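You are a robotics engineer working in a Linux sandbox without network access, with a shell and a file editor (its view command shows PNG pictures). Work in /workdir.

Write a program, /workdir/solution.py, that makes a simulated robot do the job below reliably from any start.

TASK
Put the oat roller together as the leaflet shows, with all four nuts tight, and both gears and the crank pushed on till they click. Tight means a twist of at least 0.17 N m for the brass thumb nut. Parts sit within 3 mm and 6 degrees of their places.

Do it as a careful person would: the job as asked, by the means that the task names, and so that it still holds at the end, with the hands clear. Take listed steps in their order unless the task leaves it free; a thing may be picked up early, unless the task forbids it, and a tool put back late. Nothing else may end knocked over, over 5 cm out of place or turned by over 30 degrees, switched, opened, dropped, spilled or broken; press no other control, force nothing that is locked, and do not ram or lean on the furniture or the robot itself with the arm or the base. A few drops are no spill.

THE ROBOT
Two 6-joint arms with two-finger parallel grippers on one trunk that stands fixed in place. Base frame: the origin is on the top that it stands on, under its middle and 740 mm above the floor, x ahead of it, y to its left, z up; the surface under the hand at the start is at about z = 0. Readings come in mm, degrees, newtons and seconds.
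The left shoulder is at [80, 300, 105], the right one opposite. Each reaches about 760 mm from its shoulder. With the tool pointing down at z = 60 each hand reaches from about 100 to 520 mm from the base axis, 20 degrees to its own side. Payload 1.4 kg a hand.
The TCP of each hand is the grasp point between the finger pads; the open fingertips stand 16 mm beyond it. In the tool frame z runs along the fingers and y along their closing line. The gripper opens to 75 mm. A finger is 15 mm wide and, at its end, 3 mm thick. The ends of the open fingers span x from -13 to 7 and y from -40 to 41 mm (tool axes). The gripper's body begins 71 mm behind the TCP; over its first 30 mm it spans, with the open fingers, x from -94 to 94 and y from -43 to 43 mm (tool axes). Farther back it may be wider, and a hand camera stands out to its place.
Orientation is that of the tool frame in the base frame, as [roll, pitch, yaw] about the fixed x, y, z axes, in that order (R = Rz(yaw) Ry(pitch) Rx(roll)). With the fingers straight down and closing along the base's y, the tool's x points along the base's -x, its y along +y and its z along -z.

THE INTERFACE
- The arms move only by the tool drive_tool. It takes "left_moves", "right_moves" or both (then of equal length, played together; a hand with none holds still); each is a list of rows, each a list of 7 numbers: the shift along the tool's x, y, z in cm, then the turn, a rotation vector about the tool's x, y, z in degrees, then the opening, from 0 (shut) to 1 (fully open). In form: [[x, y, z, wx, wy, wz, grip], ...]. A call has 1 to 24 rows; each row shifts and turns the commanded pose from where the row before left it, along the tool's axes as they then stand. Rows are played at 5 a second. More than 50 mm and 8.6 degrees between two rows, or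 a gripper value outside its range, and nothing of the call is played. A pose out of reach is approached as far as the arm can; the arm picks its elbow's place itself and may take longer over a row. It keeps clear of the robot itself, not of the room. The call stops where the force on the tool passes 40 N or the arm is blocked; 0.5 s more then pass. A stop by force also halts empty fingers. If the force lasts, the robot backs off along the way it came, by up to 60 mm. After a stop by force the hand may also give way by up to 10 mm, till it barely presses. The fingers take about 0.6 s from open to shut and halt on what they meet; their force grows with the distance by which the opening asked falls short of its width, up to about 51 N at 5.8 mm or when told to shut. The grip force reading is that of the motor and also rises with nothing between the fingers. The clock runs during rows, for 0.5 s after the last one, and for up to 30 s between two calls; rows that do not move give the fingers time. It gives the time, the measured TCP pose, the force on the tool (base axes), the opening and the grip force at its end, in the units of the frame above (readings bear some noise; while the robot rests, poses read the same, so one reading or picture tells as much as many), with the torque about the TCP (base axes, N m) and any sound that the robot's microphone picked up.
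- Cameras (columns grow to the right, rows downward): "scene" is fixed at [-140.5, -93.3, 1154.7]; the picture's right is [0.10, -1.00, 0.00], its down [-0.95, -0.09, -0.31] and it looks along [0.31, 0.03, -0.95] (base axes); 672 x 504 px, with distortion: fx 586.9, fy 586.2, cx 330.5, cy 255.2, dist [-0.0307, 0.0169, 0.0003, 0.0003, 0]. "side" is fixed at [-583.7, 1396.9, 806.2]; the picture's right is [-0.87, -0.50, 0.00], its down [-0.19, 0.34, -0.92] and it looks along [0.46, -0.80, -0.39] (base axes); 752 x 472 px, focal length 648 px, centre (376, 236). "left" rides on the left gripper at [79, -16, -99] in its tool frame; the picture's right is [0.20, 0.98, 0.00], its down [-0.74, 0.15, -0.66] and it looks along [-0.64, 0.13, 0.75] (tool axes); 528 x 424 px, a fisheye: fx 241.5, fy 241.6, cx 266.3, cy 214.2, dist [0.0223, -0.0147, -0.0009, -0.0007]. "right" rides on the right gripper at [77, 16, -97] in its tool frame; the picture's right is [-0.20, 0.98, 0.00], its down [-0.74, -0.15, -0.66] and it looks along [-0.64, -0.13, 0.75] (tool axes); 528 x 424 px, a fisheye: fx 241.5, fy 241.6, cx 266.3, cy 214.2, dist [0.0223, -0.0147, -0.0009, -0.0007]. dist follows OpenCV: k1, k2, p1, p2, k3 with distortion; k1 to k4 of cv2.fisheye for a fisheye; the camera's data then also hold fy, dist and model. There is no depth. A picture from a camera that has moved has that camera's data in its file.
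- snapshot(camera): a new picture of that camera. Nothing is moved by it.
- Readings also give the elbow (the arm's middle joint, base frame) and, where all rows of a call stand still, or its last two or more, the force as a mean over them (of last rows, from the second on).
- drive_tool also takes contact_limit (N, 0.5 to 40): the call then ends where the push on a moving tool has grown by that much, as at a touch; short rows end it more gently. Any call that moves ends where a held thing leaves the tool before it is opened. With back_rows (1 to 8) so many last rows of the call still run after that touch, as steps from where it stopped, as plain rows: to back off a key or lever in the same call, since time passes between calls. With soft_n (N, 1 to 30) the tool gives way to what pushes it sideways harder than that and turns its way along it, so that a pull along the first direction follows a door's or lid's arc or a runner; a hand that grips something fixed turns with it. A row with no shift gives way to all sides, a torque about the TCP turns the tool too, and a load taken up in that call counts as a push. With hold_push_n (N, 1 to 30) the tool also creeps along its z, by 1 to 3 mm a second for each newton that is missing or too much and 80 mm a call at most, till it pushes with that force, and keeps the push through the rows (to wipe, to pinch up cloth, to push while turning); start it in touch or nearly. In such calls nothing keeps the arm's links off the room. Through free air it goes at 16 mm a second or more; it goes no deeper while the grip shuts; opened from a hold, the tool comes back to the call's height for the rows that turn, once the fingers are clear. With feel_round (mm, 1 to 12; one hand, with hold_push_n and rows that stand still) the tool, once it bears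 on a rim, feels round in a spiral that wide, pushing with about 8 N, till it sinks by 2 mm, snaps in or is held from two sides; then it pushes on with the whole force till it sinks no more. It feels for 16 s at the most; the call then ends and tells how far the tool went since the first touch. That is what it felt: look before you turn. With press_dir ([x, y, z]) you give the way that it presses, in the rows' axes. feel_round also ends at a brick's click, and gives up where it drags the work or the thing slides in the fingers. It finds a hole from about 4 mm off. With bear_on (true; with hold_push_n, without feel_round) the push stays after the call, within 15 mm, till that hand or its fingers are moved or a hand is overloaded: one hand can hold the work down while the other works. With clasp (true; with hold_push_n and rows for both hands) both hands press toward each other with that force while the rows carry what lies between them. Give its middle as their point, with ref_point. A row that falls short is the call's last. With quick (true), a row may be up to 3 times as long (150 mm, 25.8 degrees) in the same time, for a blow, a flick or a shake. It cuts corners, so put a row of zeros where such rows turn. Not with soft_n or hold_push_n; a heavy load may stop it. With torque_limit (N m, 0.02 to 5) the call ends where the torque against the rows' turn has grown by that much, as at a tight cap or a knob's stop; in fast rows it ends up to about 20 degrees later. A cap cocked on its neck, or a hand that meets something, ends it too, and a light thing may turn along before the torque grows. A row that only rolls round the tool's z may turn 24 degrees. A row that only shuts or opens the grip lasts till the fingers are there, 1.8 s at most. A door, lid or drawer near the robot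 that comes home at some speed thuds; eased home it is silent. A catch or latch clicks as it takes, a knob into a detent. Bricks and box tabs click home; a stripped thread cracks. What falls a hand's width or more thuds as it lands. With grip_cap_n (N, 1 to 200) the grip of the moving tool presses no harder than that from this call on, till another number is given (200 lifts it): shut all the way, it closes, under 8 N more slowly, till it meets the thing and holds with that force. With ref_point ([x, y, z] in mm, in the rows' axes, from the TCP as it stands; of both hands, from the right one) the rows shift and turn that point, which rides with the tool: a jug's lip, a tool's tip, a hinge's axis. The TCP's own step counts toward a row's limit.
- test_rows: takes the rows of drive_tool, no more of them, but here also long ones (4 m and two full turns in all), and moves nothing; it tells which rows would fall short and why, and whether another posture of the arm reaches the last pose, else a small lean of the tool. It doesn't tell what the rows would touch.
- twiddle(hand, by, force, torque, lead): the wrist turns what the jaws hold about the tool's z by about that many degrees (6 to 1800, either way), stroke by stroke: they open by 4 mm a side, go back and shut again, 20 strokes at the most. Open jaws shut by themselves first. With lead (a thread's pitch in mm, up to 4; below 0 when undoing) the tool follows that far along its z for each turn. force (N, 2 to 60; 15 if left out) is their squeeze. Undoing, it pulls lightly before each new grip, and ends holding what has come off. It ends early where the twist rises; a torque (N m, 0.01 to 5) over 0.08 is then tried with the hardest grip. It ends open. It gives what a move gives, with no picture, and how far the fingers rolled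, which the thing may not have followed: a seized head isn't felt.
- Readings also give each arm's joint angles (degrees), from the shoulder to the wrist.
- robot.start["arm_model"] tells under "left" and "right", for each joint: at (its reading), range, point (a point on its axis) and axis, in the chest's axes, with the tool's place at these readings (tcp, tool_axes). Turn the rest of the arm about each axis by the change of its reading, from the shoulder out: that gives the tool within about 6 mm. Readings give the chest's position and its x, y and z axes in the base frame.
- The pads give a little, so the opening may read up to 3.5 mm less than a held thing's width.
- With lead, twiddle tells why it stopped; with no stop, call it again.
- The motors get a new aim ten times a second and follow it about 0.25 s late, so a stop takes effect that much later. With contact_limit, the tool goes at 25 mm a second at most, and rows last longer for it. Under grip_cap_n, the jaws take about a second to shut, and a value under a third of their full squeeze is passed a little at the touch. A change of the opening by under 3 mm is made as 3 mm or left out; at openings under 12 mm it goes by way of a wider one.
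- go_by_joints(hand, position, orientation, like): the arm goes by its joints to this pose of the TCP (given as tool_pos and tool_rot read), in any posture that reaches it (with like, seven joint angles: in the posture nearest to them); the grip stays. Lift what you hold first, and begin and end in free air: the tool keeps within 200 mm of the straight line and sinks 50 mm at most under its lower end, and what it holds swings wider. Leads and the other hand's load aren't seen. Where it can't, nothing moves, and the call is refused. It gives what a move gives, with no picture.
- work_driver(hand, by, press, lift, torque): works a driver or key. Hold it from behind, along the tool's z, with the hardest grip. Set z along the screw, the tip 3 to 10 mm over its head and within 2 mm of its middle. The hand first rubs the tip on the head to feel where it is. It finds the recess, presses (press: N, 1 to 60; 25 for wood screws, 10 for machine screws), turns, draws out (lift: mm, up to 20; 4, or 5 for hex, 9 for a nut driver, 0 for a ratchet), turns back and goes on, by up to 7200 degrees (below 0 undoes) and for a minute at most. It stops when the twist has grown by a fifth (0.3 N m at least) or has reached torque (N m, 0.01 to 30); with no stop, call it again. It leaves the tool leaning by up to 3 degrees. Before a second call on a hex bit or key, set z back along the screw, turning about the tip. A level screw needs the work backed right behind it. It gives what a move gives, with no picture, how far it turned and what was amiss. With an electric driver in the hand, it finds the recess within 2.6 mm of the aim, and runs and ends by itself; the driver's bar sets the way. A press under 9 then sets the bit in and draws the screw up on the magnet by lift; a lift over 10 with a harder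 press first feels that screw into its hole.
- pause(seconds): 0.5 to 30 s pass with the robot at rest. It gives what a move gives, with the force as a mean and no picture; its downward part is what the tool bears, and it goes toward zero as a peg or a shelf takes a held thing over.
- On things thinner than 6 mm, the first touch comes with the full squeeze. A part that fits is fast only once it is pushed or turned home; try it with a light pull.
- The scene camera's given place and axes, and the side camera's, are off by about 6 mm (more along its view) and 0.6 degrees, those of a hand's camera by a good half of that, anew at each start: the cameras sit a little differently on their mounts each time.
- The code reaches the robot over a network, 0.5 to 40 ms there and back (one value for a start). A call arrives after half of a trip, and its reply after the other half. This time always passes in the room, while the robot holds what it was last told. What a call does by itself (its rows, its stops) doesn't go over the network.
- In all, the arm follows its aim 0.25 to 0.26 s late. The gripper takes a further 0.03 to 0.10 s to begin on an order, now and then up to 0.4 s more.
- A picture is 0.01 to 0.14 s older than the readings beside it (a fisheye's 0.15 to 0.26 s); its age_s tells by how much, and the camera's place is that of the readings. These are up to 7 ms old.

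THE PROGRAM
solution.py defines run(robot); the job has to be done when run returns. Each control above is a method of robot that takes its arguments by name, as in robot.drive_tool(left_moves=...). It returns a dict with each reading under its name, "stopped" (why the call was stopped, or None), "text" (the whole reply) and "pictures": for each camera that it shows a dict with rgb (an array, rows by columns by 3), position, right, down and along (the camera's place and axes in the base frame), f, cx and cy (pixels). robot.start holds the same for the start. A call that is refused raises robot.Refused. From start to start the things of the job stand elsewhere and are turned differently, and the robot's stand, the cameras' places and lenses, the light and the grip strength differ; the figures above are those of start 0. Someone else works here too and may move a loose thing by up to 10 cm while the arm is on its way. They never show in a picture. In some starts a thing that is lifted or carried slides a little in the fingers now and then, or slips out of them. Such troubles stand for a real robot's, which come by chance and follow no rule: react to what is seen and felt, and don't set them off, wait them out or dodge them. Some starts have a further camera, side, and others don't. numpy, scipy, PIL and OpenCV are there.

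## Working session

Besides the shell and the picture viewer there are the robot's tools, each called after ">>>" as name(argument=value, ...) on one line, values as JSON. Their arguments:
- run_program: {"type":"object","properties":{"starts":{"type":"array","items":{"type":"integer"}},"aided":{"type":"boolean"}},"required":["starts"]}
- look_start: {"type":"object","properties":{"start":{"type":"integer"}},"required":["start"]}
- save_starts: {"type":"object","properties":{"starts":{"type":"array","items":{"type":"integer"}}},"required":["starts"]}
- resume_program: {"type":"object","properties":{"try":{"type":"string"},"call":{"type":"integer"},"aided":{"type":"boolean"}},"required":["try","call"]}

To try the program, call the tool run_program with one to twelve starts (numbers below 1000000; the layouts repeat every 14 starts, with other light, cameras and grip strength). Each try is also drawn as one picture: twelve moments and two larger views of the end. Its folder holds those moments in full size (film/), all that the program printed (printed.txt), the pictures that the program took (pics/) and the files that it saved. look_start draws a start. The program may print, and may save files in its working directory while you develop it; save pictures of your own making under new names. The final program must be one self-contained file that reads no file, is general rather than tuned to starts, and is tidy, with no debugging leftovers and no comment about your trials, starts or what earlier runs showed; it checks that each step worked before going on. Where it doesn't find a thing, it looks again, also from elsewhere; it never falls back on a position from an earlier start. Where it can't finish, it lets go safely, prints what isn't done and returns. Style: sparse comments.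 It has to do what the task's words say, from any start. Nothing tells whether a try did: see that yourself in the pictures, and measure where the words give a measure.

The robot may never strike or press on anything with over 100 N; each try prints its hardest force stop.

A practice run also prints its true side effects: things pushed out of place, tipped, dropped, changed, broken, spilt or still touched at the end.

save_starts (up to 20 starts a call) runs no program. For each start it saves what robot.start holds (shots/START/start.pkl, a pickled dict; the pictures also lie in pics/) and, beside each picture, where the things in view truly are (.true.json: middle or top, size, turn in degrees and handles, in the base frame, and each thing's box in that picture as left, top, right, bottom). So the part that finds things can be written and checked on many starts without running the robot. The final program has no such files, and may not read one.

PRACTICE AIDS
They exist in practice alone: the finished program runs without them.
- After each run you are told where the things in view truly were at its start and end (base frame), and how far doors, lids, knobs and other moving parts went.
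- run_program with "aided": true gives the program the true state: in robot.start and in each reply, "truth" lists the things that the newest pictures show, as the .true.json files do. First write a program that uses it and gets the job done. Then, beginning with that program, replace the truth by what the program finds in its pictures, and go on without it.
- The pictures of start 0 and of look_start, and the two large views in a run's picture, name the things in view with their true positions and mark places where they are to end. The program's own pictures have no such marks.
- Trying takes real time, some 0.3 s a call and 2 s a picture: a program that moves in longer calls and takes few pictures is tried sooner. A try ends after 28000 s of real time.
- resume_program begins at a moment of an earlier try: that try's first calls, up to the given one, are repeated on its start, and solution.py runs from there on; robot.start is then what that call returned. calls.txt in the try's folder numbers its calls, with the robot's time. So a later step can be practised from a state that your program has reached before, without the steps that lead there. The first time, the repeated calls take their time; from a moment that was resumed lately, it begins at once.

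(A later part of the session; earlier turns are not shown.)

```bash
cd /workdir; cat src/a_geom.py src/b_shape.py src/c_view.py
```

```text
from functools import cached_property, lru_cache
from itertools import islice, product

import cv2
import numpy as np
from scipy.linalg import block_diag
from scipy.spatial import ConvexHull, cKDTree
from scipy.spatial.distance import cdist
from scipy.spatial.transform import Rotation


# ---------------------------------------------------------------- poses

def unit(v):
    v = np.asarray(v, float)
    return v / (np.linalg.norm(v, axis=-1, keepdims=True) + 1e-12)


def rotvec(w):
    return cv2.Rodrigues(np.asarray(w, float))[0]


def log_rot(R):
    return Rotation.from_matrix(R).as_rotvec()


def pose(R=None, p=(0, 0, 0)):
    T = np.eye(4)
    if R is not None:
        T[:3, :3] = R
    T[:3, 3] = p
    return T


def shift(x=0.0, y=0.0, z=0.0):
    return pose(None, (x, y, z))


def turn(axis, deg):
    a = np.radians(deg)
    i, j = (axis + 1) % 3, (axis + 2) % 3
    T = np.zeros(np.shape(a) + (4, 4))
    T[..., axis, axis] = T[..., 3, 3] = 1
    T[..., i, i] = T[..., j, j] = np.cos(a)
    T[..., j, i] = np.sin(a)
    T[..., i, j] = -T[..., j, i]
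    return T


def rx(deg):
    return turn(0, deg)


def ry(deg):
    return turn(1, deg)


def rz(deg):
    return turn(2, deg)


def inv(T):
    return np.linalg.inv(T)


def apply(T, P):
    P = np.asarray(P, float)
    if T.ndim == 2:
        return P @ T[:3, :3].T + T[:3, 3]
    return P @ np.swapaxes(T[..., :3, :3], -1, -2) + (T[..., None, :3, 3] if P.ndim > 1 else T[..., :3, 3])


def moved(T, d):
    T = T.copy()
    T[..., :3, 3] += d
    return T


def nudge(T, twist):
    """T moved by a small turn and shift given in its own frame."""
    return T @ pose(rotvec(twist[:3]), twist[3:])


def twist_of(T):
    return np.r_[log_rot(T[:3, :3]), T[:3, 3]]


def adjoint(T):
    R = T[:3, :3]
    return np.block([[R, np.zeros((3, 3))], [np.cross(T[:3, 3], R.T).T, R]])


def gap(A, B):
    """Distance (mm) and angle (degrees) between two poses."""
    c = (np.trace(A[:3, :3].T @ B[:3, :3]) - 1) / 2
    return float(np.linalg.norm(A[:3, 3] - B[:3, 3])), float(np.degrees(np.arccos(np.clip(c, -1, 1))))


def blend(A, B, t):
    R = A[:3, :3] @ rotvec(t * log_rot(A[:3, :3].T @ B[:3, :3]))
    return pose(R, (1 - t) * A[:3, 3] + t * B[:3, 3])


def yaw_of(T):
    return float(np.degrees(np.arctan2(T[1, 0] - T[0, 1], T[0, 0] + T[1, 1])))


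def wrap(deg):
    return (deg + 180.0) % 360.0 - 180.0


DOWN = ry(180)


# ---------------------------------------------------------------- cameras

class Lens:
    def __init__(self, pic):
        self.fx, self.fy = pic['f'], pic.get('fy', pic['f'])
        self.cx, self.cy = pic['cx'], pic['cy']
        self.fish = pic.get('model') == 'fisheye'
        self.k = np.zeros(5)
        if pic.get('dist') is not None:
            self.k[:len(pic['dist'])] = pic['dist']
        self.h, self.w = pic['rgb'].shape[:2]

    def _bend(self, x, y):
        k1, k2, p1, p2, k3 = self.k
        r2 = np.minimum(x * x + y * y, 2.0)
        g = 1 + r2 * (k1 + r2 * (k2 + r2 * k3))
        return (x * g + 2 * p1 * x * y + p2 * (r2 + 2 * x * x),
                y * g + p1 * (r2 + 2 * y * y) + 2 * p2 * x * y)

    def _swell(self, t):
        t2 = np.minimum(t * t, 2.2)
        k = self.k
        return 1 + t2 * (k[0] + t2 * (k[1] + t2 * (k[2] + t2 * k[3])))

    def project(self, P):
        P = np.asarray(P, float)
        x, y, z = P[..., 0], P[..., 1], P[..., 2]
        if self.fish:
            r = np.sqrt(x * x + y * y) + 1e-9
            t = np.arctan2(r, z)
            s = t * self._swell(t) / r
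            x, y = x * s, y * s
        else:
            z = np.maximum(z, 1e-3)
            x, y = self._bend(x / z, y / z)
        return np.stack([self.cx + self.fx * x, self.cy + self.fy * y], -1)

    def rays(self, uv):
        uv = np.asarray(uv, float)
        a, b = (uv[..., 0] - self.cx) / self.fx, (uv[..., 1] - self.cy) / self.fy
        if self.fish:
            r = np.sqrt(a * a + b * b) + 1e-9
            t = r
            for _ in range(8):
                t = r / self._swell(t)
            return np.stack([a / r * np.sin(t), b / r * np.sin(t), np.cos(t)], -1)
        x, y = a, b
        for _ in range(8):
            u, v = self._bend(x, y)
            x, y = x + a - u, y + b - v
        return unit(np.stack([x, y, np.ones_like(x)], -1))


def camera_pose(pic):
    u, _, vt = np.linalg.svd(np.array([pic['right'], pic['down'], pic['along']], float).T)
    return pose(u @ vt, pic['position'])


# ---------------------------------------------------------------- arm kinematics

UPPER, FORE, WRIST = 264.0, np.array([60.0, 245.0]), 74.0
TCP_FROM_WRIST = np.array([44.2, 0.0, 166.2])
STRAIGHT = float(np.degrees(np.arctan2(*FORE)))
Q_LOW = np.array([-148.0, -88, 2, -88, 2, -118])
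Q_HIGH = np.array([173.0, 118, 175, 88, 178, 118])


class Chain:
    """Joints: yaw, three pitches, wrist swing, wrist roll."""

    def __init__(self, side):
        self.sign = -1.0 if side == 'left' else 1.0
        self.foot = np.array([60.0, -300.0 * self.sign, 104.8])

    def frames(self, q):
        q = np.moveaxis(np.asarray(q, float), -1, 0)
        F = [shift(*self.foot) @ rz(self.sign * q[0])]
        F.append(F[-1] @ shift(20) @ ry(q[1]))
        F.append(F[-1] @ shift(z=UPPER) @ ry(q[2]))
        F.append(F[-1] @ shift(-FORE[0], 0, FORE[1]) @ ry(q[3]))
        F.append(F[-1] @ shift(z=WRIST) @ rx(self.sign * (q[4] - 90)))
        F.append(F[-1] @ rz(self.sign * q[5]))
        return F

    def forward(self, q):
        return self.frames(q)[-1] @ shift(*TCP_FROM_WRIST)

    def axes(self, F):
        return [s * f[..., :3, k] for f, k, s in zip(F, (2, 1, 1, 1, 0, 2), (self.sign, 1, 1, 1, self.sign, self.sign))]

    def effort(self, q, point, force):
        """Joint torques (N m) that put a force (base axes) on a point given in the tool frame."""
        F = self.frames(q)
        p = apply(F[-1], TCP_FROM_WRIST + point)
        return np.stack([np.sum(a * np.cross(p - f[..., :3, 3], force), -1) for f, a in zip(F, self.axes(F))], -1) / 1000

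    def inverse(self, T):
        """Joint angles for one pose or a stack of poses, and the least margin to a limit (degrees)."""
        R = T[..., :3, :3]
        w = T[..., :3, 3] - R @ TCP_FROM_WRIST - self.foot
        yaw = np.arctan2(w[..., 1], w[..., 0])
        c, s = np.cos(yaw)[..., None], np.sin(yaw)[..., None]
        out, across, up = c * R[..., 0, :] + s * R[..., 1, :], c * R[..., 1, :] - s * R[..., 0, :], R[..., 2, :]
        pitch = np.arctan2(out[..., 2], up[..., 2]) % (2 * np.pi)
        swing = -np.arcsin(np.clip(across[..., 2], -1, 1))
        roll = np.arctan2(across[..., 0], across[..., 1])
        r = np.hypot(w[..., 0], w[..., 1]) - 20 - WRIST * np.sin(pitch)
        z = w[..., 2] - WRIST * np.cos(pitch)
        fore, kink = np.hypot(*FORE), np.arctan2(*FORE)
        cos_elbow = (r * r + z * z - UPPER ** 2 - fore ** 2) / (2 * UPPER * fore)
        elbow = np.arccos(np.clip(cos_elbow, -1, 1))
        shoulder = np.arctan2(r, z) - np.arctan2(fore * np.sin(elbow), UPPER + fore * np.cos(elbow))
        q = np.degrees(np.stack([self.sign * yaw, shoulder, elbow + kink, pitch - shoulder - elbow - kink,
                                 np.pi / 2 + self.sign * swing, self.sign * roll], -1))
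        margin = np.minimum(q - Q_LOW, Q_HIGH - q).min(-1)
        stretch = np.where(cos_elbow < 1, np.degrees(elbow) - 8, -8 - 100 * (cos_elbow - 1))
        return q, np.minimum(margin, stretch)


# ---------------------------------------------------------------- shapes

PAINTS = ('table', 'dark', 'green', 'red', 'brass', 'white', 'steel', 'wood')


class Shape:
    """A union of convex solids, with sampled creases, cylinder limbs and surface points."""

    def __init__(self, step=2.5):
        self.step = step
        self.solids, self.corners, self.paint = [], [], []
        self.lines, self.marks, self.rods = [], [], []

    def _along(self, a, b):
        a, b = np.asarray(a, float), np.asarray(b, float)
        n = int(np.linalg.norm(b - a) / self.step + 0.63) or 1
        return a + np.outer((np.arange(n) + 0.5) / n, b - a), np.tile(unit(b - a), (n, 1))

    def _circle(self, centre, axis, r, n=None):
        n = n or max(12, int(2 * np.pi * r / self.step))
        u, v = np.eye(3)[(axis + 1) % 3], np.eye(3)[(axis + 2) % 3]
        t = 2 * np.pi * (np.arange(n)[:, None] + 0.5) / n
        return centre + r * (np.cos(t) * u + np.sin(t) * v), np.cos(t) * v - np.sin(t) * u

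    def loft(self, a, b, paint, creases=True):
        """The convex solid between two matching polygons."""
        a, b = np.asarray(a, float), np.asarray(b, float)
        a2, b2 = np.roll(a, -1, 0), np.roll(b, -1, 0)
        normals = unit(np.vstack([np.cross(a, a2).sum(0), np.cross(b, b2).sum(0), np.cross(b2 - a, b - a2)]))
        corners = np.vstack([a, b])
        normals *= np.sign(np.sum(normals * (np.vstack([a[0], b[0], a]) - corners.mean(0)), 1))[:, None]
        self.solids.append(np.c_[normals, -(corners @ normals.T).max(0)])
        self.corners.append(corners)
        self.paint.append(paint)
        if creases:
            for ends in ((a, a2), (b, b2), (a, b)):
                self.lines += [self._along(p, q) for p, q in zip(*ends)]
        return self

    def prism(self, axis, lo, hi, outline, paint):
        return self.loft(*[[np.roll([h, *p], axis) for p in outline] for h in (lo, hi)], paint)

    def box(self, x, y, z, paint):
        return self.prism(2, *z, [(x[0], y[0]), (x[1], y[0]), (x[1], y[1]), (x[0], y[1])], paint)

    def rod(self, axis, lo, hi, r, paint, at=(0, 0), r_hi=None, rims=(True, True)):
        ends, radii = [np.roll([h, *at], axis).astype(float) for h in (lo, hi)], (r, r_hi or r)
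        self.loft(*[self._circle(e, axis, s, 12 if r < 8 else 20)[0] for e, s in zip(ends, radii)], paint, False)
        self.lines += [self._circle(e, axis, s) for e, s, rim in zip(ends, radii, rims) if rim]
        if r_hi is None:
            centres, axes = self._along(*ends)
            self.rods.append(np.c_[centres, axes, np.full(len(centres), r)])
        return self

    def hole(self, axis, level, r, at=(0, 0)):
        self.marks.append(self._circle(np.roll([level, *at], axis), axis, r))
        return self

    def depth(self, P):
        """Signed distance (a lower bound) of points from each solid."""
        return np.maximum.reduceat(P @ self.planes[:, :3].T + self.planes[:, 3], self.first, -1)

    def done(self):
        self.planes = np.vstack(self.solids)
        self.first = np.cumsum([0] + [len(s) for s in self.solids[:-1]])
        self.hull = np.vstack(self.corners)
        self.middle = (self.hull.min(0) + self.hull.max(0)) / 2
        self.radius = np.linalg.norm(self.hull - self.middle, axis=1).max()
        P, D = (np.vstack(x) for x in zip(*self.lines))
        u = unit(np.cross(D, [0.31, 0.53, 0.79]))
        t = np.arange(16)[:, None, None] * np.pi / 8
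        inside = self.depth(P + 0.7 * (np.cos(t) * u + np.sin(t) * np.cross(D, u))).min(-1) < 1e-6
        count = inside.sum(0)
        crease = (count < 7) | ((count > 9) & (count < 15))
        P, D = (np.vstack(x) for x in zip((P[crease], D[crease]), *self.marks))
        rods = np.vstack(self.rods) if self.rods else np.zeros((0, 7))
        self.point = np.vstack([P, rods[:, :3], rods[:, :3]])
        self.along = np.vstack([D, rods[:, 3:6], rods[:, 3:6]])
        self.limb = np.r_[np.zeros(len(P)), rods[:, 6], -rods[:, 6]]
        return self

    @cached_property
    def skin(self):
        """Points on the outer surface, and the paint at each."""
        points, paints, pitch = [], [], max(2.0, self.step / 3)
        for corners, paint in zip(self.corners, self.paint):
            a, b = np.split(corners, 2)
            a2, b2 = np.roll(a, -1, 0), np.roll(b, -1, 0)
            quads = list(zip(a, a2, b, b2))
            quads += [(p, q, cap.mean(0), cap.mean(0)) for cap, cap2 in ((a, a2), (b, b2)) for p, q in zip(cap, cap2)]
            for p, q, r, s in quads:
                u = np.linspace(0, 1, int(max(np.linalg.norm(q - p), np.linalg.norm(s - r)) / pitch) + 2)[:, None]
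                v = np.linspace(0, 1, int(np.linalg.norm(r - p) / pitch) + 2)[:, None, None]
                points.append(((1 - v) * (p + u * (q - p)) + v * (r + u * (s - r))).reshape(-1, 3))
                paints.append(np.full(len(points[-1]), PAINTS.index(paint)))
        P, paints = np.vstack(points), np.concatenate(paints)
        keep = np.unique(np.round(P / (1.5 * pitch)).astype(int), axis=0, return_index=True)[1]
        keep = keep[self.depth(P[keep]).min(1) > -0.3]
        return P[keep], paints[keep]

    @cached_property
    def balls(self):
        """Spheres (x, y, z, radius) that cover the surface."""
        P = self.skin[0]
        cell = np.unique(np.round(P / 24).astype(int), axis=0, return_inverse=True)[1].ravel()
        groups = [P[cell == k] for k in range(cell.max() + 1)]
        centres = [(g.min(0) + g.max(0)) / 2 for g in groups]
        return np.array([[*c, np.linalg.norm(g - c, axis=1).max()] for c, g in zip(centres, groups)])

    def edges(self, eye):
        """Edge points as seen from eye (in the shape's frame)."""
        v = eye - self.point
        v -= self.along * np.sum(v * self.along, 1)[:, None]
        s = np.abs(self.limb) / np.maximum(np.linalg.norm(v, axis=1), 2 * np.abs(self.limb) + 1e-6)
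        v = unit(v)
        return (self.point + (np.abs(self.limb) * s)[:, None] * v
                + (self.limb * np.sqrt(1 - s * s))[:, None] * np.cross(self.along, v))

    def cast(self, eye, P, swell=0.0):
        """Fraction of the way from eye to each point at which each solid is entered (inf: missed)."""
        a = self.planes[:, :3] @ eye + self.planes[:, 3] - swell
        b = (P - eye) @ self.planes[:, :3].T
        t = -a / np.where(np.abs(b) < 1e-9, 1e-9, b)
        enter = np.maximum.reduceat(np.where(b <= -1e-9, t, 0.0), self.first, 1)
        leave = np.minimum.reduceat(np.where(b > -1e-9, t, np.inf), self.first, 1)
        return np.where(enter < leave, enter, np.inf)

    def hides(self, eye, P, swell=-0.25):
        d = unit(P - eye)
        c = self.middle - eye
        near = np.flatnonzero(np.linalg.norm(c - d * np.maximum(d @ c, 0)[:, None], axis=1) < self.radius + abs(swell))
        out = np.zeros(len(P), bool)
        if len(near):
            out[near] = self.cast(eye, P[near], swell).min(1) < 1
        return out


# ---------------------------------------------------------------- pictures

def lookup(image, uv, mode=cv2.INTER_LINEAR):
    flat = np.clip(np.asarray(uv, np.float32).reshape(-1, 2), -9, 9000)
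    grid = np.zeros((len(flat) // 512 + 1, 512, 2), np.float32)
    grid.reshape(-1, 2)[:len(flat)] = flat
    out = cv2.remap(image, grid, None, mode).reshape(grid.size // 2, -1)[:len(flat)]
    return out.reshape(uv.shape[:-1] + image.shape[2:])


class View:
    def __init__(self, pic):
        self.lens = Lens(pic)
        self.rgb = pic['rgb'][..., :3].astype(np.float32)
        self.soft = cv2.GaussianBlur(self.rgb, (0, 0), 0.5)
        grain = np.abs(self.rgb - cv2.blur(self.rgb, (3, 3)))[self.rgb.sum(2) > 60]
        self.floor = 2.0 + 1.2 * float(np.median(grain))
        self.fields = {}

    def field(self, blur):
        """Edge strength with its doubled direction angle, blurred."""
        if not self.fields:
            im = cv2.GaussianBlur(self.rgb, (0, 0), 0.8)
            gx, gy = cv2.Scharr(im, -1, 1, 0) / 32, cv2.Scharr(im, -1, 0, 1) / 32
            a, b = (gx * gx - gy * gy).sum(2), 2 * (gx * gy).sum(2)
            power = np.hypot(a, b)
            size = np.sqrt(power)
            local = cv2.dilate(size, np.ones((5, 5), np.uint8))
            scale = power / (power + 4 * self.floor ** 2) * size / (local + 1e-3) / (power + 1e-3)
            self.fields[0] = np.dstack([a * scale, b * scale]).astype(np.float32)
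        if blur not in self.fields:
            self.fields[blur] = cv2.GaussianBlur(self.fields[0], (0, 0), blur) * np.float32(np.hypot(1, blur))
        return self.fields[blur]

    def inside(self, Pc, uv):
        ok = (uv[..., 0] > 3) & (uv[..., 0] < self.lens.w - 4) & (uv[..., 1] > 3) & (uv[..., 1] < self.lens.h - 4)
        return ok & (unit(Pc)[..., 2] > 0.47)

    def trace(self, Pc, Dc):
        """Pixels of edge points, their normals, and the pixels moved along these per mm."""
        uv = self.lens.project(Pc)
        J = np.stack([self.lens.project(Pc + 0.05 * e) - uv for e in np.eye(3)], -1) / 0.05
        t = np.einsum('nij,nj->ni', J, Dc)
        n = unit(t)[:, ::-1] * [1, -1]
        return uv, n, np.einsum('ni,nij->nj', n, J), np.linalg.norm(t, axis=1)

    def peaks(self, uv, n, reach):
        """Offsets along n of the colour edges near uv, and their strengths (0 to 1)."""
        s = np.arange(-reach - 1, reach + 1.01, 0.5)
        line = uv[:, None] + s[:, None] * n[:, None]
        t = (n[:, ::-1] * [1, -1])[:, None]
        profile = sum(lookup(self.soft, line + k * t, cv2.INTER_CUBIC) for k in (-1, 0, 1)) / 3
        g = np.linalg.norm(profile[:, 2:] - profile[:, :-2], axis=2)
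        a, b, c = g[:, :-2], g[:, 1:-1], g[:, 2:]
        offset = s[2:-2] + 0.25 * np.clip((a - c) / np.minimum(a - 2 * b + c, -1e-6), -1, 1)
        strength = b * b / (b * b + 6 * self.floor ** 2) * np.sqrt(b / (b.max(1, keepdims=True) + 1e-6))
        return offset, np.where((b >= a) & (b > c) & (b > self.floor), strength, 0.0)


def associate(offset, strength, expected, spread):
    """The likeliest edge for each point, and its weight."""
    like = strength * np.exp(-0.5 * ((offset - expected[:, None]) / spread) ** 2)
    rows, best = np.arange(len(like)), like.argmax(1)
    return offset[rows, best], like[rows, best] ** 2 / (like.sum(1) + 0.1) / 0.9
```

```bash
cd /workdir; cat src/d_parts.py src/e_world.py
```

```text
# ---------------------------------------------------------------- the kit
# Kit frame: origin under the middle of the base, x along the rollers toward the gears, y toward the back stop.

PLATE, FRAME_TOP, BAR_TOP, STUD_TOP, SHAFT_Z = 18.0, 100.0, 110.0, 124.0, 94.5
STUD_X, STUD_Y, ROLLER_Y = 39.0, 42.0, 16.0
STUDS = [(a * STUD_X, b * STUD_Y) for a in (-1, 1) for b in (-1, 1)]


def add_walls(s, lo, hi, wall, paint):
    def ring(x, y, z):
        return [(-x, -y, z), (x, -y, z), (x, y, z), (-x, y, z)]
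    loops = [(ring(x, y, z), ring(x - wall, y - wall, z)) for x, y, z in (lo, hi)]
    for k in range(4):
        s.loft(*[[out[k - 1], out[k], inner[k], inner[k - 1]] for out, inner in loops], paint)


@lru_cache(None)
def shape_of(kind):
    s = Shape(1.5 if kind in ('nut', 'white gear', 'brass gear') else 2.5)
    if kind == 'base':
        s.box((-85, 85), (-72, 72), (0, PLATE), 'dark').box((-26, 26), (59.5, 66), (PLATE, 30), 'dark')
        for at in STUDS:
            s.rod(2, PLATE, STUD_TOP, 2.9, 'steel', at)
    elif kind == 'frame':
        s.box((-7.9, 7.9), (-54, 54), (0, 71.5), 'green').box((7.9, 22), (-54, 54), (0, 6), 'green')
        s.prism(0, -7.9, 7.9, [(-10.5, 71.5), (10.5, 71.5), (10.5, 80), (8.5, 82), (-8.5, 82), (-10.5, 80)], 'green')
        for a in (-1, 1):
            s.prism(0, -7.9, 7.9, [(a * 21.5, 71.5), (a * 54, 71.5), (a * 54, 82), (a * 23.5, 82), (a * 21.5, 80)], 'green')
            s.hole(2, 82, 3.9, (0, a * STUD_Y))
    elif kind == 'bar':
        s.box((-8, 8), (-54, 54), (0, 9.8), 'steel').rod(2, 9.8, 21, 2.3, 'steel')
        s.hole(2, 9.8, 3.8, (0, -STUD_Y)).hole(2, 9.8, 3.8, (0, STUD_Y))
    elif kind == 'nut':
        s.rod(2, 4, 15, 11.75, 'brass').hole(2, 15, 3.1)
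    elif kind == 'white gear':
        s.rod(2, 0, 12, 17.6, 'white').hole(2, 12, 3.8).hole(2, 0, 3.8)
    elif kind == 'brass gear':
        s.rod(2, 0, 12, 14.2, 'brass').hole(2, 12, 5).hole(2, 0, 5)
    elif kind == 'fluted roller':
        s.rod(0, -30, 30, 15.5, 'steel').rod(0, -46, -30, 4.9, 'steel').rod(0, 30, 72, 4.9, 'steel')
    elif kind == 'black roller':
        s.rod(0, -30, 30, 15.5, 'dark').rod(0, -46, -30, 4.9, 'steel').rod(0, 30, 48, 4.9, 'steel')
        s.rod(0, 48, 58.5, 4, 'steel')
    elif kind == 'crank':
        s.rod(0, 0, 17, 10.8, 'green').hole(0, 0, 5).box((11.2, 17), (-6.5, 6.5), (-55, 0), 'green')
        s.rod(0, 11.2, 17, 6.5, 'green', (0, -55)).rod(0, 21, 58, 11, 'wood', (0, -55), rims=(False, False))
        s.rod(0, 58, 61, 11, 'wood', (0, -55), 8, rims=(False, True))
    elif kind == 'hopper':
        levels = [(30, 20.6, 0), (30, 20.6, 26), (54, 46, 66), (54, 46, 76)]
        for lo, hi in zip(levels, levels[1:]):
            add_walls(s, lo, hi, 3, 'white')
        for a in (-1, 1):
            s.box((a * 30, a * 47), (-20, 20), (0, 4.5), 'white').hole(2, 4.5, 3.6, (a * STUD_X, 0))
    elif kind == 'lid':
        s.box((-56, 56), (-48, 48), (6, 10.8), 'red').box((-49, 49), (-41, 41), (0, 6), 'red').rod(2, 15, 33, 12.5, 'red')
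    elif kind == 'box':
        add_walls(s, (29, 58.4, 0), (29, 58.4, 40), 4.4, 'wood')
        s.box((-25, 25), (-55, 55), (0, 4), 'wood').rod(1, -77.5, -62.5, 9.4, 'red', (22, 0))
        s.rod(1, -62.5, -58.4, 5.5, 'red', (22, 0))
    elif kind == 'cradle':
        s.box((-50, 50), (-48, 48), (0, 4), 'wood')
        for x in ((-44, -34), (34, 44)):
            s.box(x, (-48, 48), (4, 20.5), 'wood')
            for y in ((-48, -37.4), (-22.6, 22.6), (37.4, 48)):
                s.box(x, y, (20.5, 29.5), 'wood')
    elif kind == 'leaflet':
        s.step = 24
        s.prism(1, -213, 213, [(0, 0), (263, 152), (0, 152)], 'white')
    return s.done()


ROUND = ('nut', 'white gear', 'brass gear')
ROLLERS = ('fluted roller', 'black roller')
COUNT = {'base': 1, 'leaflet': 1, 'lid': 1, 'hopper': 1, 'frame': 2, 'box': 1, 'cradle': 1, 'crank': 1,
         'bar': 2, 'white gear': 1, 'brass gear': 1, 'nut': 4}
WEIGHT = {'frame': 4.0, 'bar': 1.3, 'fluted roller': 2.0, 'black roller': 1.0, 'hopper': 0.8, 'lid': 0.8,
          'box': 0.6, 'crank': 0.6}


# ---------------------------------------------------------------- the hand (tool frame)

FINGER = [(15.4, 5.5, -5, 0, 3.1, 3.1), (0, 5.7, -18.4, 0, 5.4, 5), (-30.6, 6.5, -46, 2, 14.5, 4), (-60, 6.1, -80, 3.6, 28, 15)]
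FINGER_BULK = [(16, 7, -7, 0, 3.2, 3.2), (0, 7, -21, 0, 5.8, 5.8), (-31, 7.5, -49, 0, 15, 12), (-71, 8, -94, 0, 32, 30)]


def camera_mount(sign):
    R = np.array([[-sign * 0.2029, -0.7385, -0.6430], [0.9792, -sign * 0.1531, -sign * 0.1331], [0, -0.6566, 0.7542]])
    u, _, vt = np.linalg.svd(R)
    return pose(u @ vt, (79.0, sign * 16.4, -99.5))


def add_fingers(s, sections, opening):
    for side in (-1, 1):
        loops = [[(x, side * (opening / 2 + y), z) for x, y in ((front, inner), (front, outer), (back, rear), (back, inner))]
                 for z, front, back, inner, outer, rear in sections]
        for a, b in zip(loops, loops[1:]):
            s.loft(a, b, 'dark', False)
            s.marks += [s._along(p, q) for p, q in zip(a, b)]
        s.marks += [s._along(loops[0][k], loops[0][k - 1]) for k in range(4)]
    s.lines = s.marks[:1]


@lru_cache(64)
def finger_shape(opening):
    s = Shape(1.5)
    add_fingers(s, FINGER, opening)
    return s.done()


@lru_cache(256)
def hand_shape(opening, sign=None):
    """The room that the hand takes; with sign, that arm's camera is included."""
    s = Shape(12)
    add_fingers(s, FINGER_BULK, opening)
    half = max(45, opening / 2 + 32)
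    s.box((-94, 8), (-half, half), (-84, -62), 'dark').box((-88, 0), (-48, 48), (-100, -84), 'dark')
    s.rod(2, -200, -100, 33, 'dark', (-44, 0))
    if sign:
        y = sign * 16.4
        s.box((60, 99), (y - 17, y + 17), (-120, -82), 'dark').box((-20, 70), sorted((-sign * 8, y + sign * 7)), (-124, -96), 'dark')
    return s.done()


# ---------------------------------------------------------------- what is known: one Kalman filter for arms, cameras and things

def spread(turn_deg, shift_mm):
    return np.r_[np.radians(np.broadcast_to(turn_deg, 3)), np.broadcast_to(shift_mm, 3)].astype(float)


class Thing:
    """A rigid thing; rel is its pose on its parent (a hand, another thing, or the table if None)."""

    def __init__(self, world, kind, rel):
        self.kind, self.shape = kind, shape_of(kind)
        self.at = world.add(np.ones(6))
        self.rel, self.parent = rel, None
        self.fitted = self.lost = False
        self.match = None

    @property
    def pose(self):
        return self.rel if self.parent is None else self.parent.pose @ self.rel

    @property
    def middle(self):
        return apply(self.pose, self.shape.middle)

    def jacobian(self, size):
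        J = np.zeros((6, size)) if self.parent is None else adjoint(inv(self.rel)) @ self.parent.jacobian(size)
        J[:, self.at] += np.eye(6)
        return J

    def save(self):
        return self.rel

    def correct(self, saved, dx):
        self.rel = nudge(saved, dx[self.at])


class Track:
    """The edges of one shape that a picture should show."""

    def __init__(self, view, thing, Z, blockers):
        self.view, self.thing, self.shape = view, thing, thing.shape
        eye = inv(Z)[:3, 3]
        P = self.shape.edges(eye)
        Pc = apply(Z, P)
        shown = np.flatnonzero(view.inside(Pc, view.lens.project(Pc)))
        for shape, B, swell in [(self.shape, Z, -0.25)] + blockers:
            if len(shown):
                I = inv(B)
                shown = shown[~shape.hides(I[:3, 3], apply(I, Pc[shown]), swell)]
        self.shown = shown
        self.slop = np.zeros(6)
        if len(shown):
            self.lay(Z)

    def lay(self, Z):
        self.Z = Z
        self.P = self.shape.edges(inv(Z)[:3, 3])[self.shown]
        self.uv, self.n, g, length = self.view.trace(apply(Z, self.P), self.shape.along[self.shown] @ Z[:3, :3].T)
        g = g @ Z[:3, :3]
        self.J = np.c_[np.cross(self.P, g), g]
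        self.share = np.minimum(length * self.shape.step / 3, 1)

    def measure(self, Z, reach):
        self.lay(Z)
        self.offset, self.strength = self.view.peaks(self.uv, self.n, reach)

    def normal_equations(self, change, blur):
        offset, w = associate(self.offset, self.strength, self.J @ change, blur)
        self.hit = w * (np.abs(offset - self.J @ change) < 1.0)
        w = w * self.share / (0.3 + 0.4 * blur * blur)
        return self.J.T @ (self.J * w[:, None]), self.J.T @ (w * offset)

    @property
    def quality(self):
        return float(np.minimum(self.hit * 1.6, 1) @ self.share / self.share.sum())

    def slide(self, limit, rng):
        """A sample of the edge points: pixels, doubled normal angles, and how the pixels move with the pose."""
        i = rng.permutation(len(self.P))[:limit]
        J = np.stack([self.view.lens.project(apply(nudge(self.Z, e), self.P[i])) - self.uv[i] for e in np.eye(6) * 1e-3], -1)
        n = self.n[i]
        return self.uv[i], np.c_[n[:, 0] ** 2 - n[:, 1] ** 2, 2 * n[:, 0] * n[:, 1]] * self.share[i, None], J * 1e3


class FingerTrack(Track):
    """The outline of the dark fingers against whatever lies behind them."""

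    def __init__(self, view, hand, Z):
        self.view, self.thing, self.shape = view, hand, finger_shape(round(hand.opening, 1))
        self.shown, self.slop = np.arange(len(self.shape.point)), np.zeros(6)
        self.lay(Z)
        eye, d = inv(Z)[:3, 3], unit(self.J[:, 3:])
        a, b = (self.shape.hides(eye, eye + (self.P + k * d - eye) * 3, 0) for k in (0.7, -0.7))
        self.shown = np.flatnonzero((a != b) & (self.uv[:, 1] < 270))
        self.outward = np.where(a, -1, 1)[self.shown, None, None]
        self.lay(Z)

    def measure(self, Z, reach):
        super().measure(Z, reach)
        n, grey = self.n[:, None], self.view.soft.mean(2)
        inner, outer = (lookup(grey, self.uv[:, None] + self.offset[..., None] * n + k * self.outward * n) for k in (-2, 2))
        self.strength = self.strength * (outer > 1.3 * inner)


def root(S):
    values, vectors = np.linalg.eigh(S)
    return vectors * np.sqrt(np.maximum(values, 0))


def search(view, uv, angle, J, rng, count=3000):
    """The best few of the unit-normal draws g that move the edge pixels uv by J g."""
    def score(G, blur):
        field = lookup(view.field(blur), uv + np.einsum('nij,mj->mni', J, G, optimize=True))
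        return np.einsum('mni,ni->m', field, angle) / np.abs(angle).sum() - 0.003 * np.sum(G * G, 1)

    metric = np.einsum('nij,nik->jk', J, J) / len(J)
    G = rng.normal(size=(count, J.shape[2])) * 1.3
    G = G[np.argsort(-score(G, 2.5))[:200]]
    found = []
    while len(G) and len(found) < 5:
        g = G[0]
        G = G[np.einsum('mj,jk,mk->m', G - g, metric, G - g) > 9]
        for size, blur in ((2.0, 2.5), (1.2, 1.2), (0.8, 1.2), (0.5, 1.2)):
            tries = g + rng.normal(size=(150, len(g))) @ root(inv(metric / size ** 2 + 4 * np.eye(len(g)))).T
            tries[0] = g
            scores = score(tries, blur)
            g = tries[scores.argmax()]
        found.append((scores.max(), g))
    return max(found, key=lambda f: f[0])[1]


class World:
    MODEL_ERROR = spread(0.12, 0.15)

    def __init__(self):
        self.P = np.zeros((0, 0))
        self.things, self.hands, self.eyes = [], [], []
        self.rng = np.random.default_rng(1)

    def add(self, sd):
        start = len(self.P)
        self.P = block_diag(self.P, np.diag(np.square(sd)))
        return slice(start, len(self.P))

    def of(self, *kinds):
        return [t for t in self.things if t.kind in kinds]

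    def put(self, thing, rel, parent, sd, axes=None):
        """Sets a thing's pose anew; sd is along the axes of the pose `axes` (given in the thing's frame)."""
        thing.rel, thing.parent, thing.lost = rel, parent, False
        self.P[thing.at, :] = self.P[:, thing.at] = 0
        self.loosen(thing, sd, axes)

    def loosen(self, thing, sd, axes=None):
        A = np.eye(6) if axes is None else adjoint(axes)
        self.P[thing.at, thing.at] += A @ np.diag(np.square(sd)) @ A.T

    def hand_over(self, thing, parent):
        """Lets a thing ride on another parent from now on."""
        J, T = thing.jacobian(len(self.P)), thing.pose
        thing.parent, thing.rel = parent, T if parent is None else inv(parent.pose) @ T
        if parent is not None:
            J = J - adjoint(inv(thing.rel)) @ parent.jacobian(len(self.P))
        self.P[thing.at, :] = J @ self.P
        self.P[:, thing.at] = self.P @ J.T

    def pin(self, thing, rel, sd, axes=None):
        """Takes in that a thing must be at rel on its parent, to within sd."""
        A = np.eye(6) if axes is None else adjoint(axes)
        S = self.P[thing.at, thing.at] + A @ np.diag(np.square(sd)) @ A.T
        gain = self.P[:, thing.at] @ inv(S)
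        self.correct([(x, x.save()) for x in self.things + self.eyes], gain @ twist_of(inv(thing.rel) @ rel))
        self.P -= gain @ S @ gain.T

    def put_on_table(self, thing, T, mm, deg):
        deg = 0.01 if thing.kind in ROUND and abs(T[2, 2]) > 0.9 else deg
        self.put(thing, T, None, spread((0.05, 0.05, deg), (mm, mm, 0.08)), pose(T[:3, :3].T, thing.shape.middle))

    def blockers(self, eye, skip):
        I = inv(eye.camera)
        out = [(t.shape, I @ t.pose, 0.6) for t in self.things if t is not skip and not t.lost]
        return out + [(hand_shape(round(h.opening)), I @ h.pose, 0.5 if h is eye else 12) for h in self.hands]

    def tracks(self, view, eye, things):
        I = inv(eye.camera)
        out = []
        for t in things:
            if not t.lost and t.kind != 'leaflet' and np.linalg.norm(apply(I, t.middle)) < eye.sight:
                track = Track(view, t, I @ t.pose, self.blockers(eye, t))
                if len(track.shown) > 10 and track.share.sum() > 8:
                    out.append(track)
        return out

    def linearise(self, eye, tracks):
        size, I = len(self.P), inv(eye.camera)
        Jc = eye.camera_jacobian(size)
        Zs = [I @ t.thing.pose for t in tracks]
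        return Zs, np.vstack([t.thing.jacobian(size) - adjoint(inv(Z)) @ Jc for t, Z in zip(tracks, Zs)])

    def solve(self, eye, tracks, state, schedule):
        """Iterated update; state holds the saved estimate and the correction so far."""
        saved, dx = state
        R = block_diag(*[adjoint(shift(*t.shape.middle)) @ np.diag(self.MODEL_ERROR ** 2)
                         @ adjoint(shift(*t.shape.middle)).T for t in tracks])
        for reach, blur in schedule:
            Zs, A = self.linearise(eye, tracks)
            S = A @ self.P @ A.T + R
            for t, Z in zip(tracks, Zs):
                t.measure(nudge(Z, t.slop), reach)
            y = y0 = A @ dx + np.concatenate([t.slop for t in tracks])
            for _ in range(3):
                H, b = zip(*[t.normal_equations(d, blur) for t, d in zip(tracks, (y - y0).reshape(-1, 6))])
                H = block_diag(*H)
                gain = inv(np.eye(len(S)) + H @ S)
                u = gain @ (np.concatenate(b) + H @ y0)
                y = S @ u
            dx[:] = self.P @ A.T @ u
            for t, slop in zip(tracks, (R @ u).reshape(-1, 6)):
                t.slop = slop
            self.correct(saved, dx)
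        B = self.P @ A.T
        return B @ gain @ H @ B.T

    def correct(self, saved, dx):
        for item, value in saved:
            item.correct(value, dx)

    def seek(self, view, eye, tracks, state, P):
        """A coarse search over what the covariance P leaves open; True if that was more than a pixel or two."""
        A = self.linearise(eye, tracks)[1]
        parts = [t.slide(max(25, 300 // len(tracks)), self.rng) for t in tracks]
        L = root(P)
        J = np.concatenate([p[2] @ a for p, a in zip(parts, np.split(A @ L, len(tracks)))])
        _, sizes, ways = np.linalg.svd(J.reshape(-1, len(L)) / np.sqrt(len(J)), full_matrices=False)
        if sizes[0] < 1.3:
            return False
        ways = ways[:6].T
        g = search(view, np.vstack([p[0] for p in parts]), np.vstack([p[1] for p in parts]), J @ ways, self.rng)
        state[1][:] += L @ ways @ g
        self.correct(*state)
        return True

    def observe(self, eye, view, things=None, fingers=False):
        """Updates everything from one picture; each thing's match says how well it showed (None: not in view)."""
        things = self.things if things is None else things
        state = [(x, x.save()) for x in self.things + self.eyes], np.zeros(len(self.P))
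        own = np.zeros(len(self.P), bool)
        for t in self.things:
            t.match, own[t.at] = None, True
        tracks = self.tracks(view, eye, things)
        fixed = [t for t in tracks if t.thing.parent is not eye]
        if fixed:
            P = self.P - self.P[:, own] @ np.linalg.solve(self.P[np.ix_(own, own)] + 1e-10 * np.eye(own.sum()), self.P[own])
            if self.seek(view, eye, fixed, state, P if eye.settled else self.P):
                tracks = self.tracks(view, eye, things)
        sought = False
        for t in tracks:
            at, P = t.thing.at, np.zeros_like(self.P)
            P[at, at] = self.P[at, at]
            if eye.settled or t.thing.parent is eye:
                sought |= self.seek(view, eye, [t], state, P)
        if sought:
            tracks = self.tracks(view, eye, things)
        extra = [FingerTrack(view, eye, inv(eye.camera) @ eye.pose)] if fingers else []
        if not tracks + extra:
            return []
        wide = [(12, 6), (9, 4), (7, 3)] if not eye.settled else []
        self.solve(eye, tracks + extra, state, wide + [(5, 2), (4, 1.3), (3, 0.9)])
        for t in tracks:
            t.thing.match = t.quality
        good = [t for t in tracks if t.quality > 0.38] + [t for t in extra if t.quality > 0.5]
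        if good:
            self.P -= self.solve(eye, good, state, [(3, 0.9), (3, 0.7)])
            self.P = (self.P + self.P.T) / 2
        else:
            self.correct(state[0], 0 * state[1])
        return tracks + extra


class FixedEye:
    sight, settled = 3000.0, False

    def __init__(self, world, pic):
        self.camera = camera_pose(pic)
        self.at = world.add(spread(0.6, (5, 5, 12)))
        world.eyes.append(self)

    def camera_jacobian(self, size):
        J = np.zeros((6, size))
        J[:, self.at] = np.eye(6)
        return J

    def save(self):
        return self.camera

    def correct(self, saved, dx):
        self.camera = nudge(saved, dx[self.at])


class ArmModel:
    """Where an arm truly is for given readings: the errors of its mount, its joints and its camera."""
    CAMERA, STAND, ZERO, SAG, GAIN, PLAY = (slice(6 * i, 6 * i + 6) for i in range(6))
    PLAY_SD = np.array([0.05, 0.05, 0.05, 0.1, 0.1, 0.1])
    MID = np.array([0, 10, 100, 60, 90, 0])
    MASSES = ((1, (0, 0, 132), 12), (2, (-50, 0, 120), 10), (3, (-40, 0, 50), 4.5), (4, (0, 0, 30), 4), (5, (14, 0, 71), 6))
    sight = 520.0

    def __init__(self, world, side):
        self.world, self.side, self.chain = world, side, Chain(side)
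        self.mount = camera_mount(self.chain.sign)
        self.error = np.zeros(36)
        self.at = world.add(np.r_[spread(0.3, (2, 2, 5)), spread((0.8, 0.8, 0.01), (8, 8, 4)), 1, 1, 1, 3, 3, 3,
                                  0, 0.08, 0.08, 0.5, 0.7, 0.7, np.full(6, 0.3), self.PLAY_SD])
        self.q = self.seen_at = self.MID
        self.opening, self.load, self.looks = 75.0, 0.0, 0
        world.hands.append(self)
        world.eyes.append(self)

    @property
    def settled(self):
        return self.looks > 1

    def torques(self, q):
        F = self.chain.frames(q)
        masses = [(k, apply(F[k], p), w) for k, p, w in self.MASSES + ((5, TCP_FROM_WRIST, self.load),)]
        out = []
        for j, a in enumerate(self.chain.axes(F)):
            m = sum(w * (p - F[j][..., :3, 3]) for k, p, w in masses if k >= j) / 1000
            out.append(m[..., 0] * a[..., 1] - m[..., 1] * a[..., 0])
        return np.stack(out, -1)

    def stand(self, e):
        foot = shift(*self.chain.foot[:2])
        return nudge(foot, e[self.STAND]) @ inv(foot)

    def joint_error(self, q, e, torques):
        return e[self.ZERO] + e[self.SAG] * torques + e[self.GAIN] * (q - self.MID) / 100 + e[self.PLAY]

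    def links(self, q):
        F = self.chain.frames(q + self.joint_error(q, self.error, self.torques(q)))
        return [self.stand(self.error) @ f for f in F]

    def tool_at(self, q):
        return self.links(q)[-1] @ shift(*TCP_FROM_WRIST)

    def joints_for(self, T, exact=True):
        """The readings at which the tool is truly at T, and their least margin to a limit."""
        true, margin = self.chain.inverse(inv(self.stand(self.error)) @ T)
        q = true - self.joint_error(true, self.error, 0)
        q = true - self.joint_error(q, self.error, self.torques(q) if exact else np.array([0, 6, 5, 0.3, 0, 0]))
        inner = np.minimum(q - Q_LOW, Q_HIGH - q).min(-1)
        return q, np.where(true[..., 2] < STRAIGHT + 0.01, margin, np.minimum(inner, np.minimum(q[..., 2], true[..., 2]) - STRAIGHT - 8))

    @property
    def pose(self):
        key = self.q.tobytes() + self.error.tobytes() + bytes([int(10 * self.load)])
        if self.__dict__.get('key') != key:
            self.key, self.tool, self.slopes = key, self.tool_at(self.q), None
        return self.tool

    @property
    def camera(self):
        return self.pose @ nudge(self.mount, self.error[self.CAMERA])

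    def jacobian(self, size):
        I = inv(self.pose)
        if self.slopes is None:
            torques = self.torques(self.q)
            true, stand = self.q + self.joint_error(self.q, self.error, torques), self.stand(self.error)
            D = I @ stand @ self.chain.forward(true + 1e-3 * np.eye(6))
            J = np.stack([D[:, 2, 1], D[:, 0, 2], D[:, 1, 0], *D[:, :3, 3].T]) * 1e3
            foot = adjoint(I @ stand @ shift(*self.chain.foot[:2]))
            self.slopes = np.hstack([np.zeros((6, 6)), foot, J, J * torques, J * (self.q - self.MID) / 100, J])
        out = np.zeros((6, size))
        out[:, self.at] = self.slopes
        return out

    def camera_jacobian(self, size):
        J = adjoint(inv(self.camera) @ self.pose) @ self.jacobian(size)
        J[:, self.at.start:self.at.start + 6] += np.eye(6)
        return J

    def forget_play(self, keep):
        at, P = slice(self.at.stop - 6, self.at.stop), self.world.P
        self.error[self.PLAY] *= keep
        P[at, :] *= keep
        P[:, at] *= keep
        P[at, at] += np.diag(self.PLAY_SD ** 2 * (1 - keep * keep))

    def save(self):
        return self.error.copy()

    def correct(self, saved, dx):
        self.error = saved + dx[self.at]
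```

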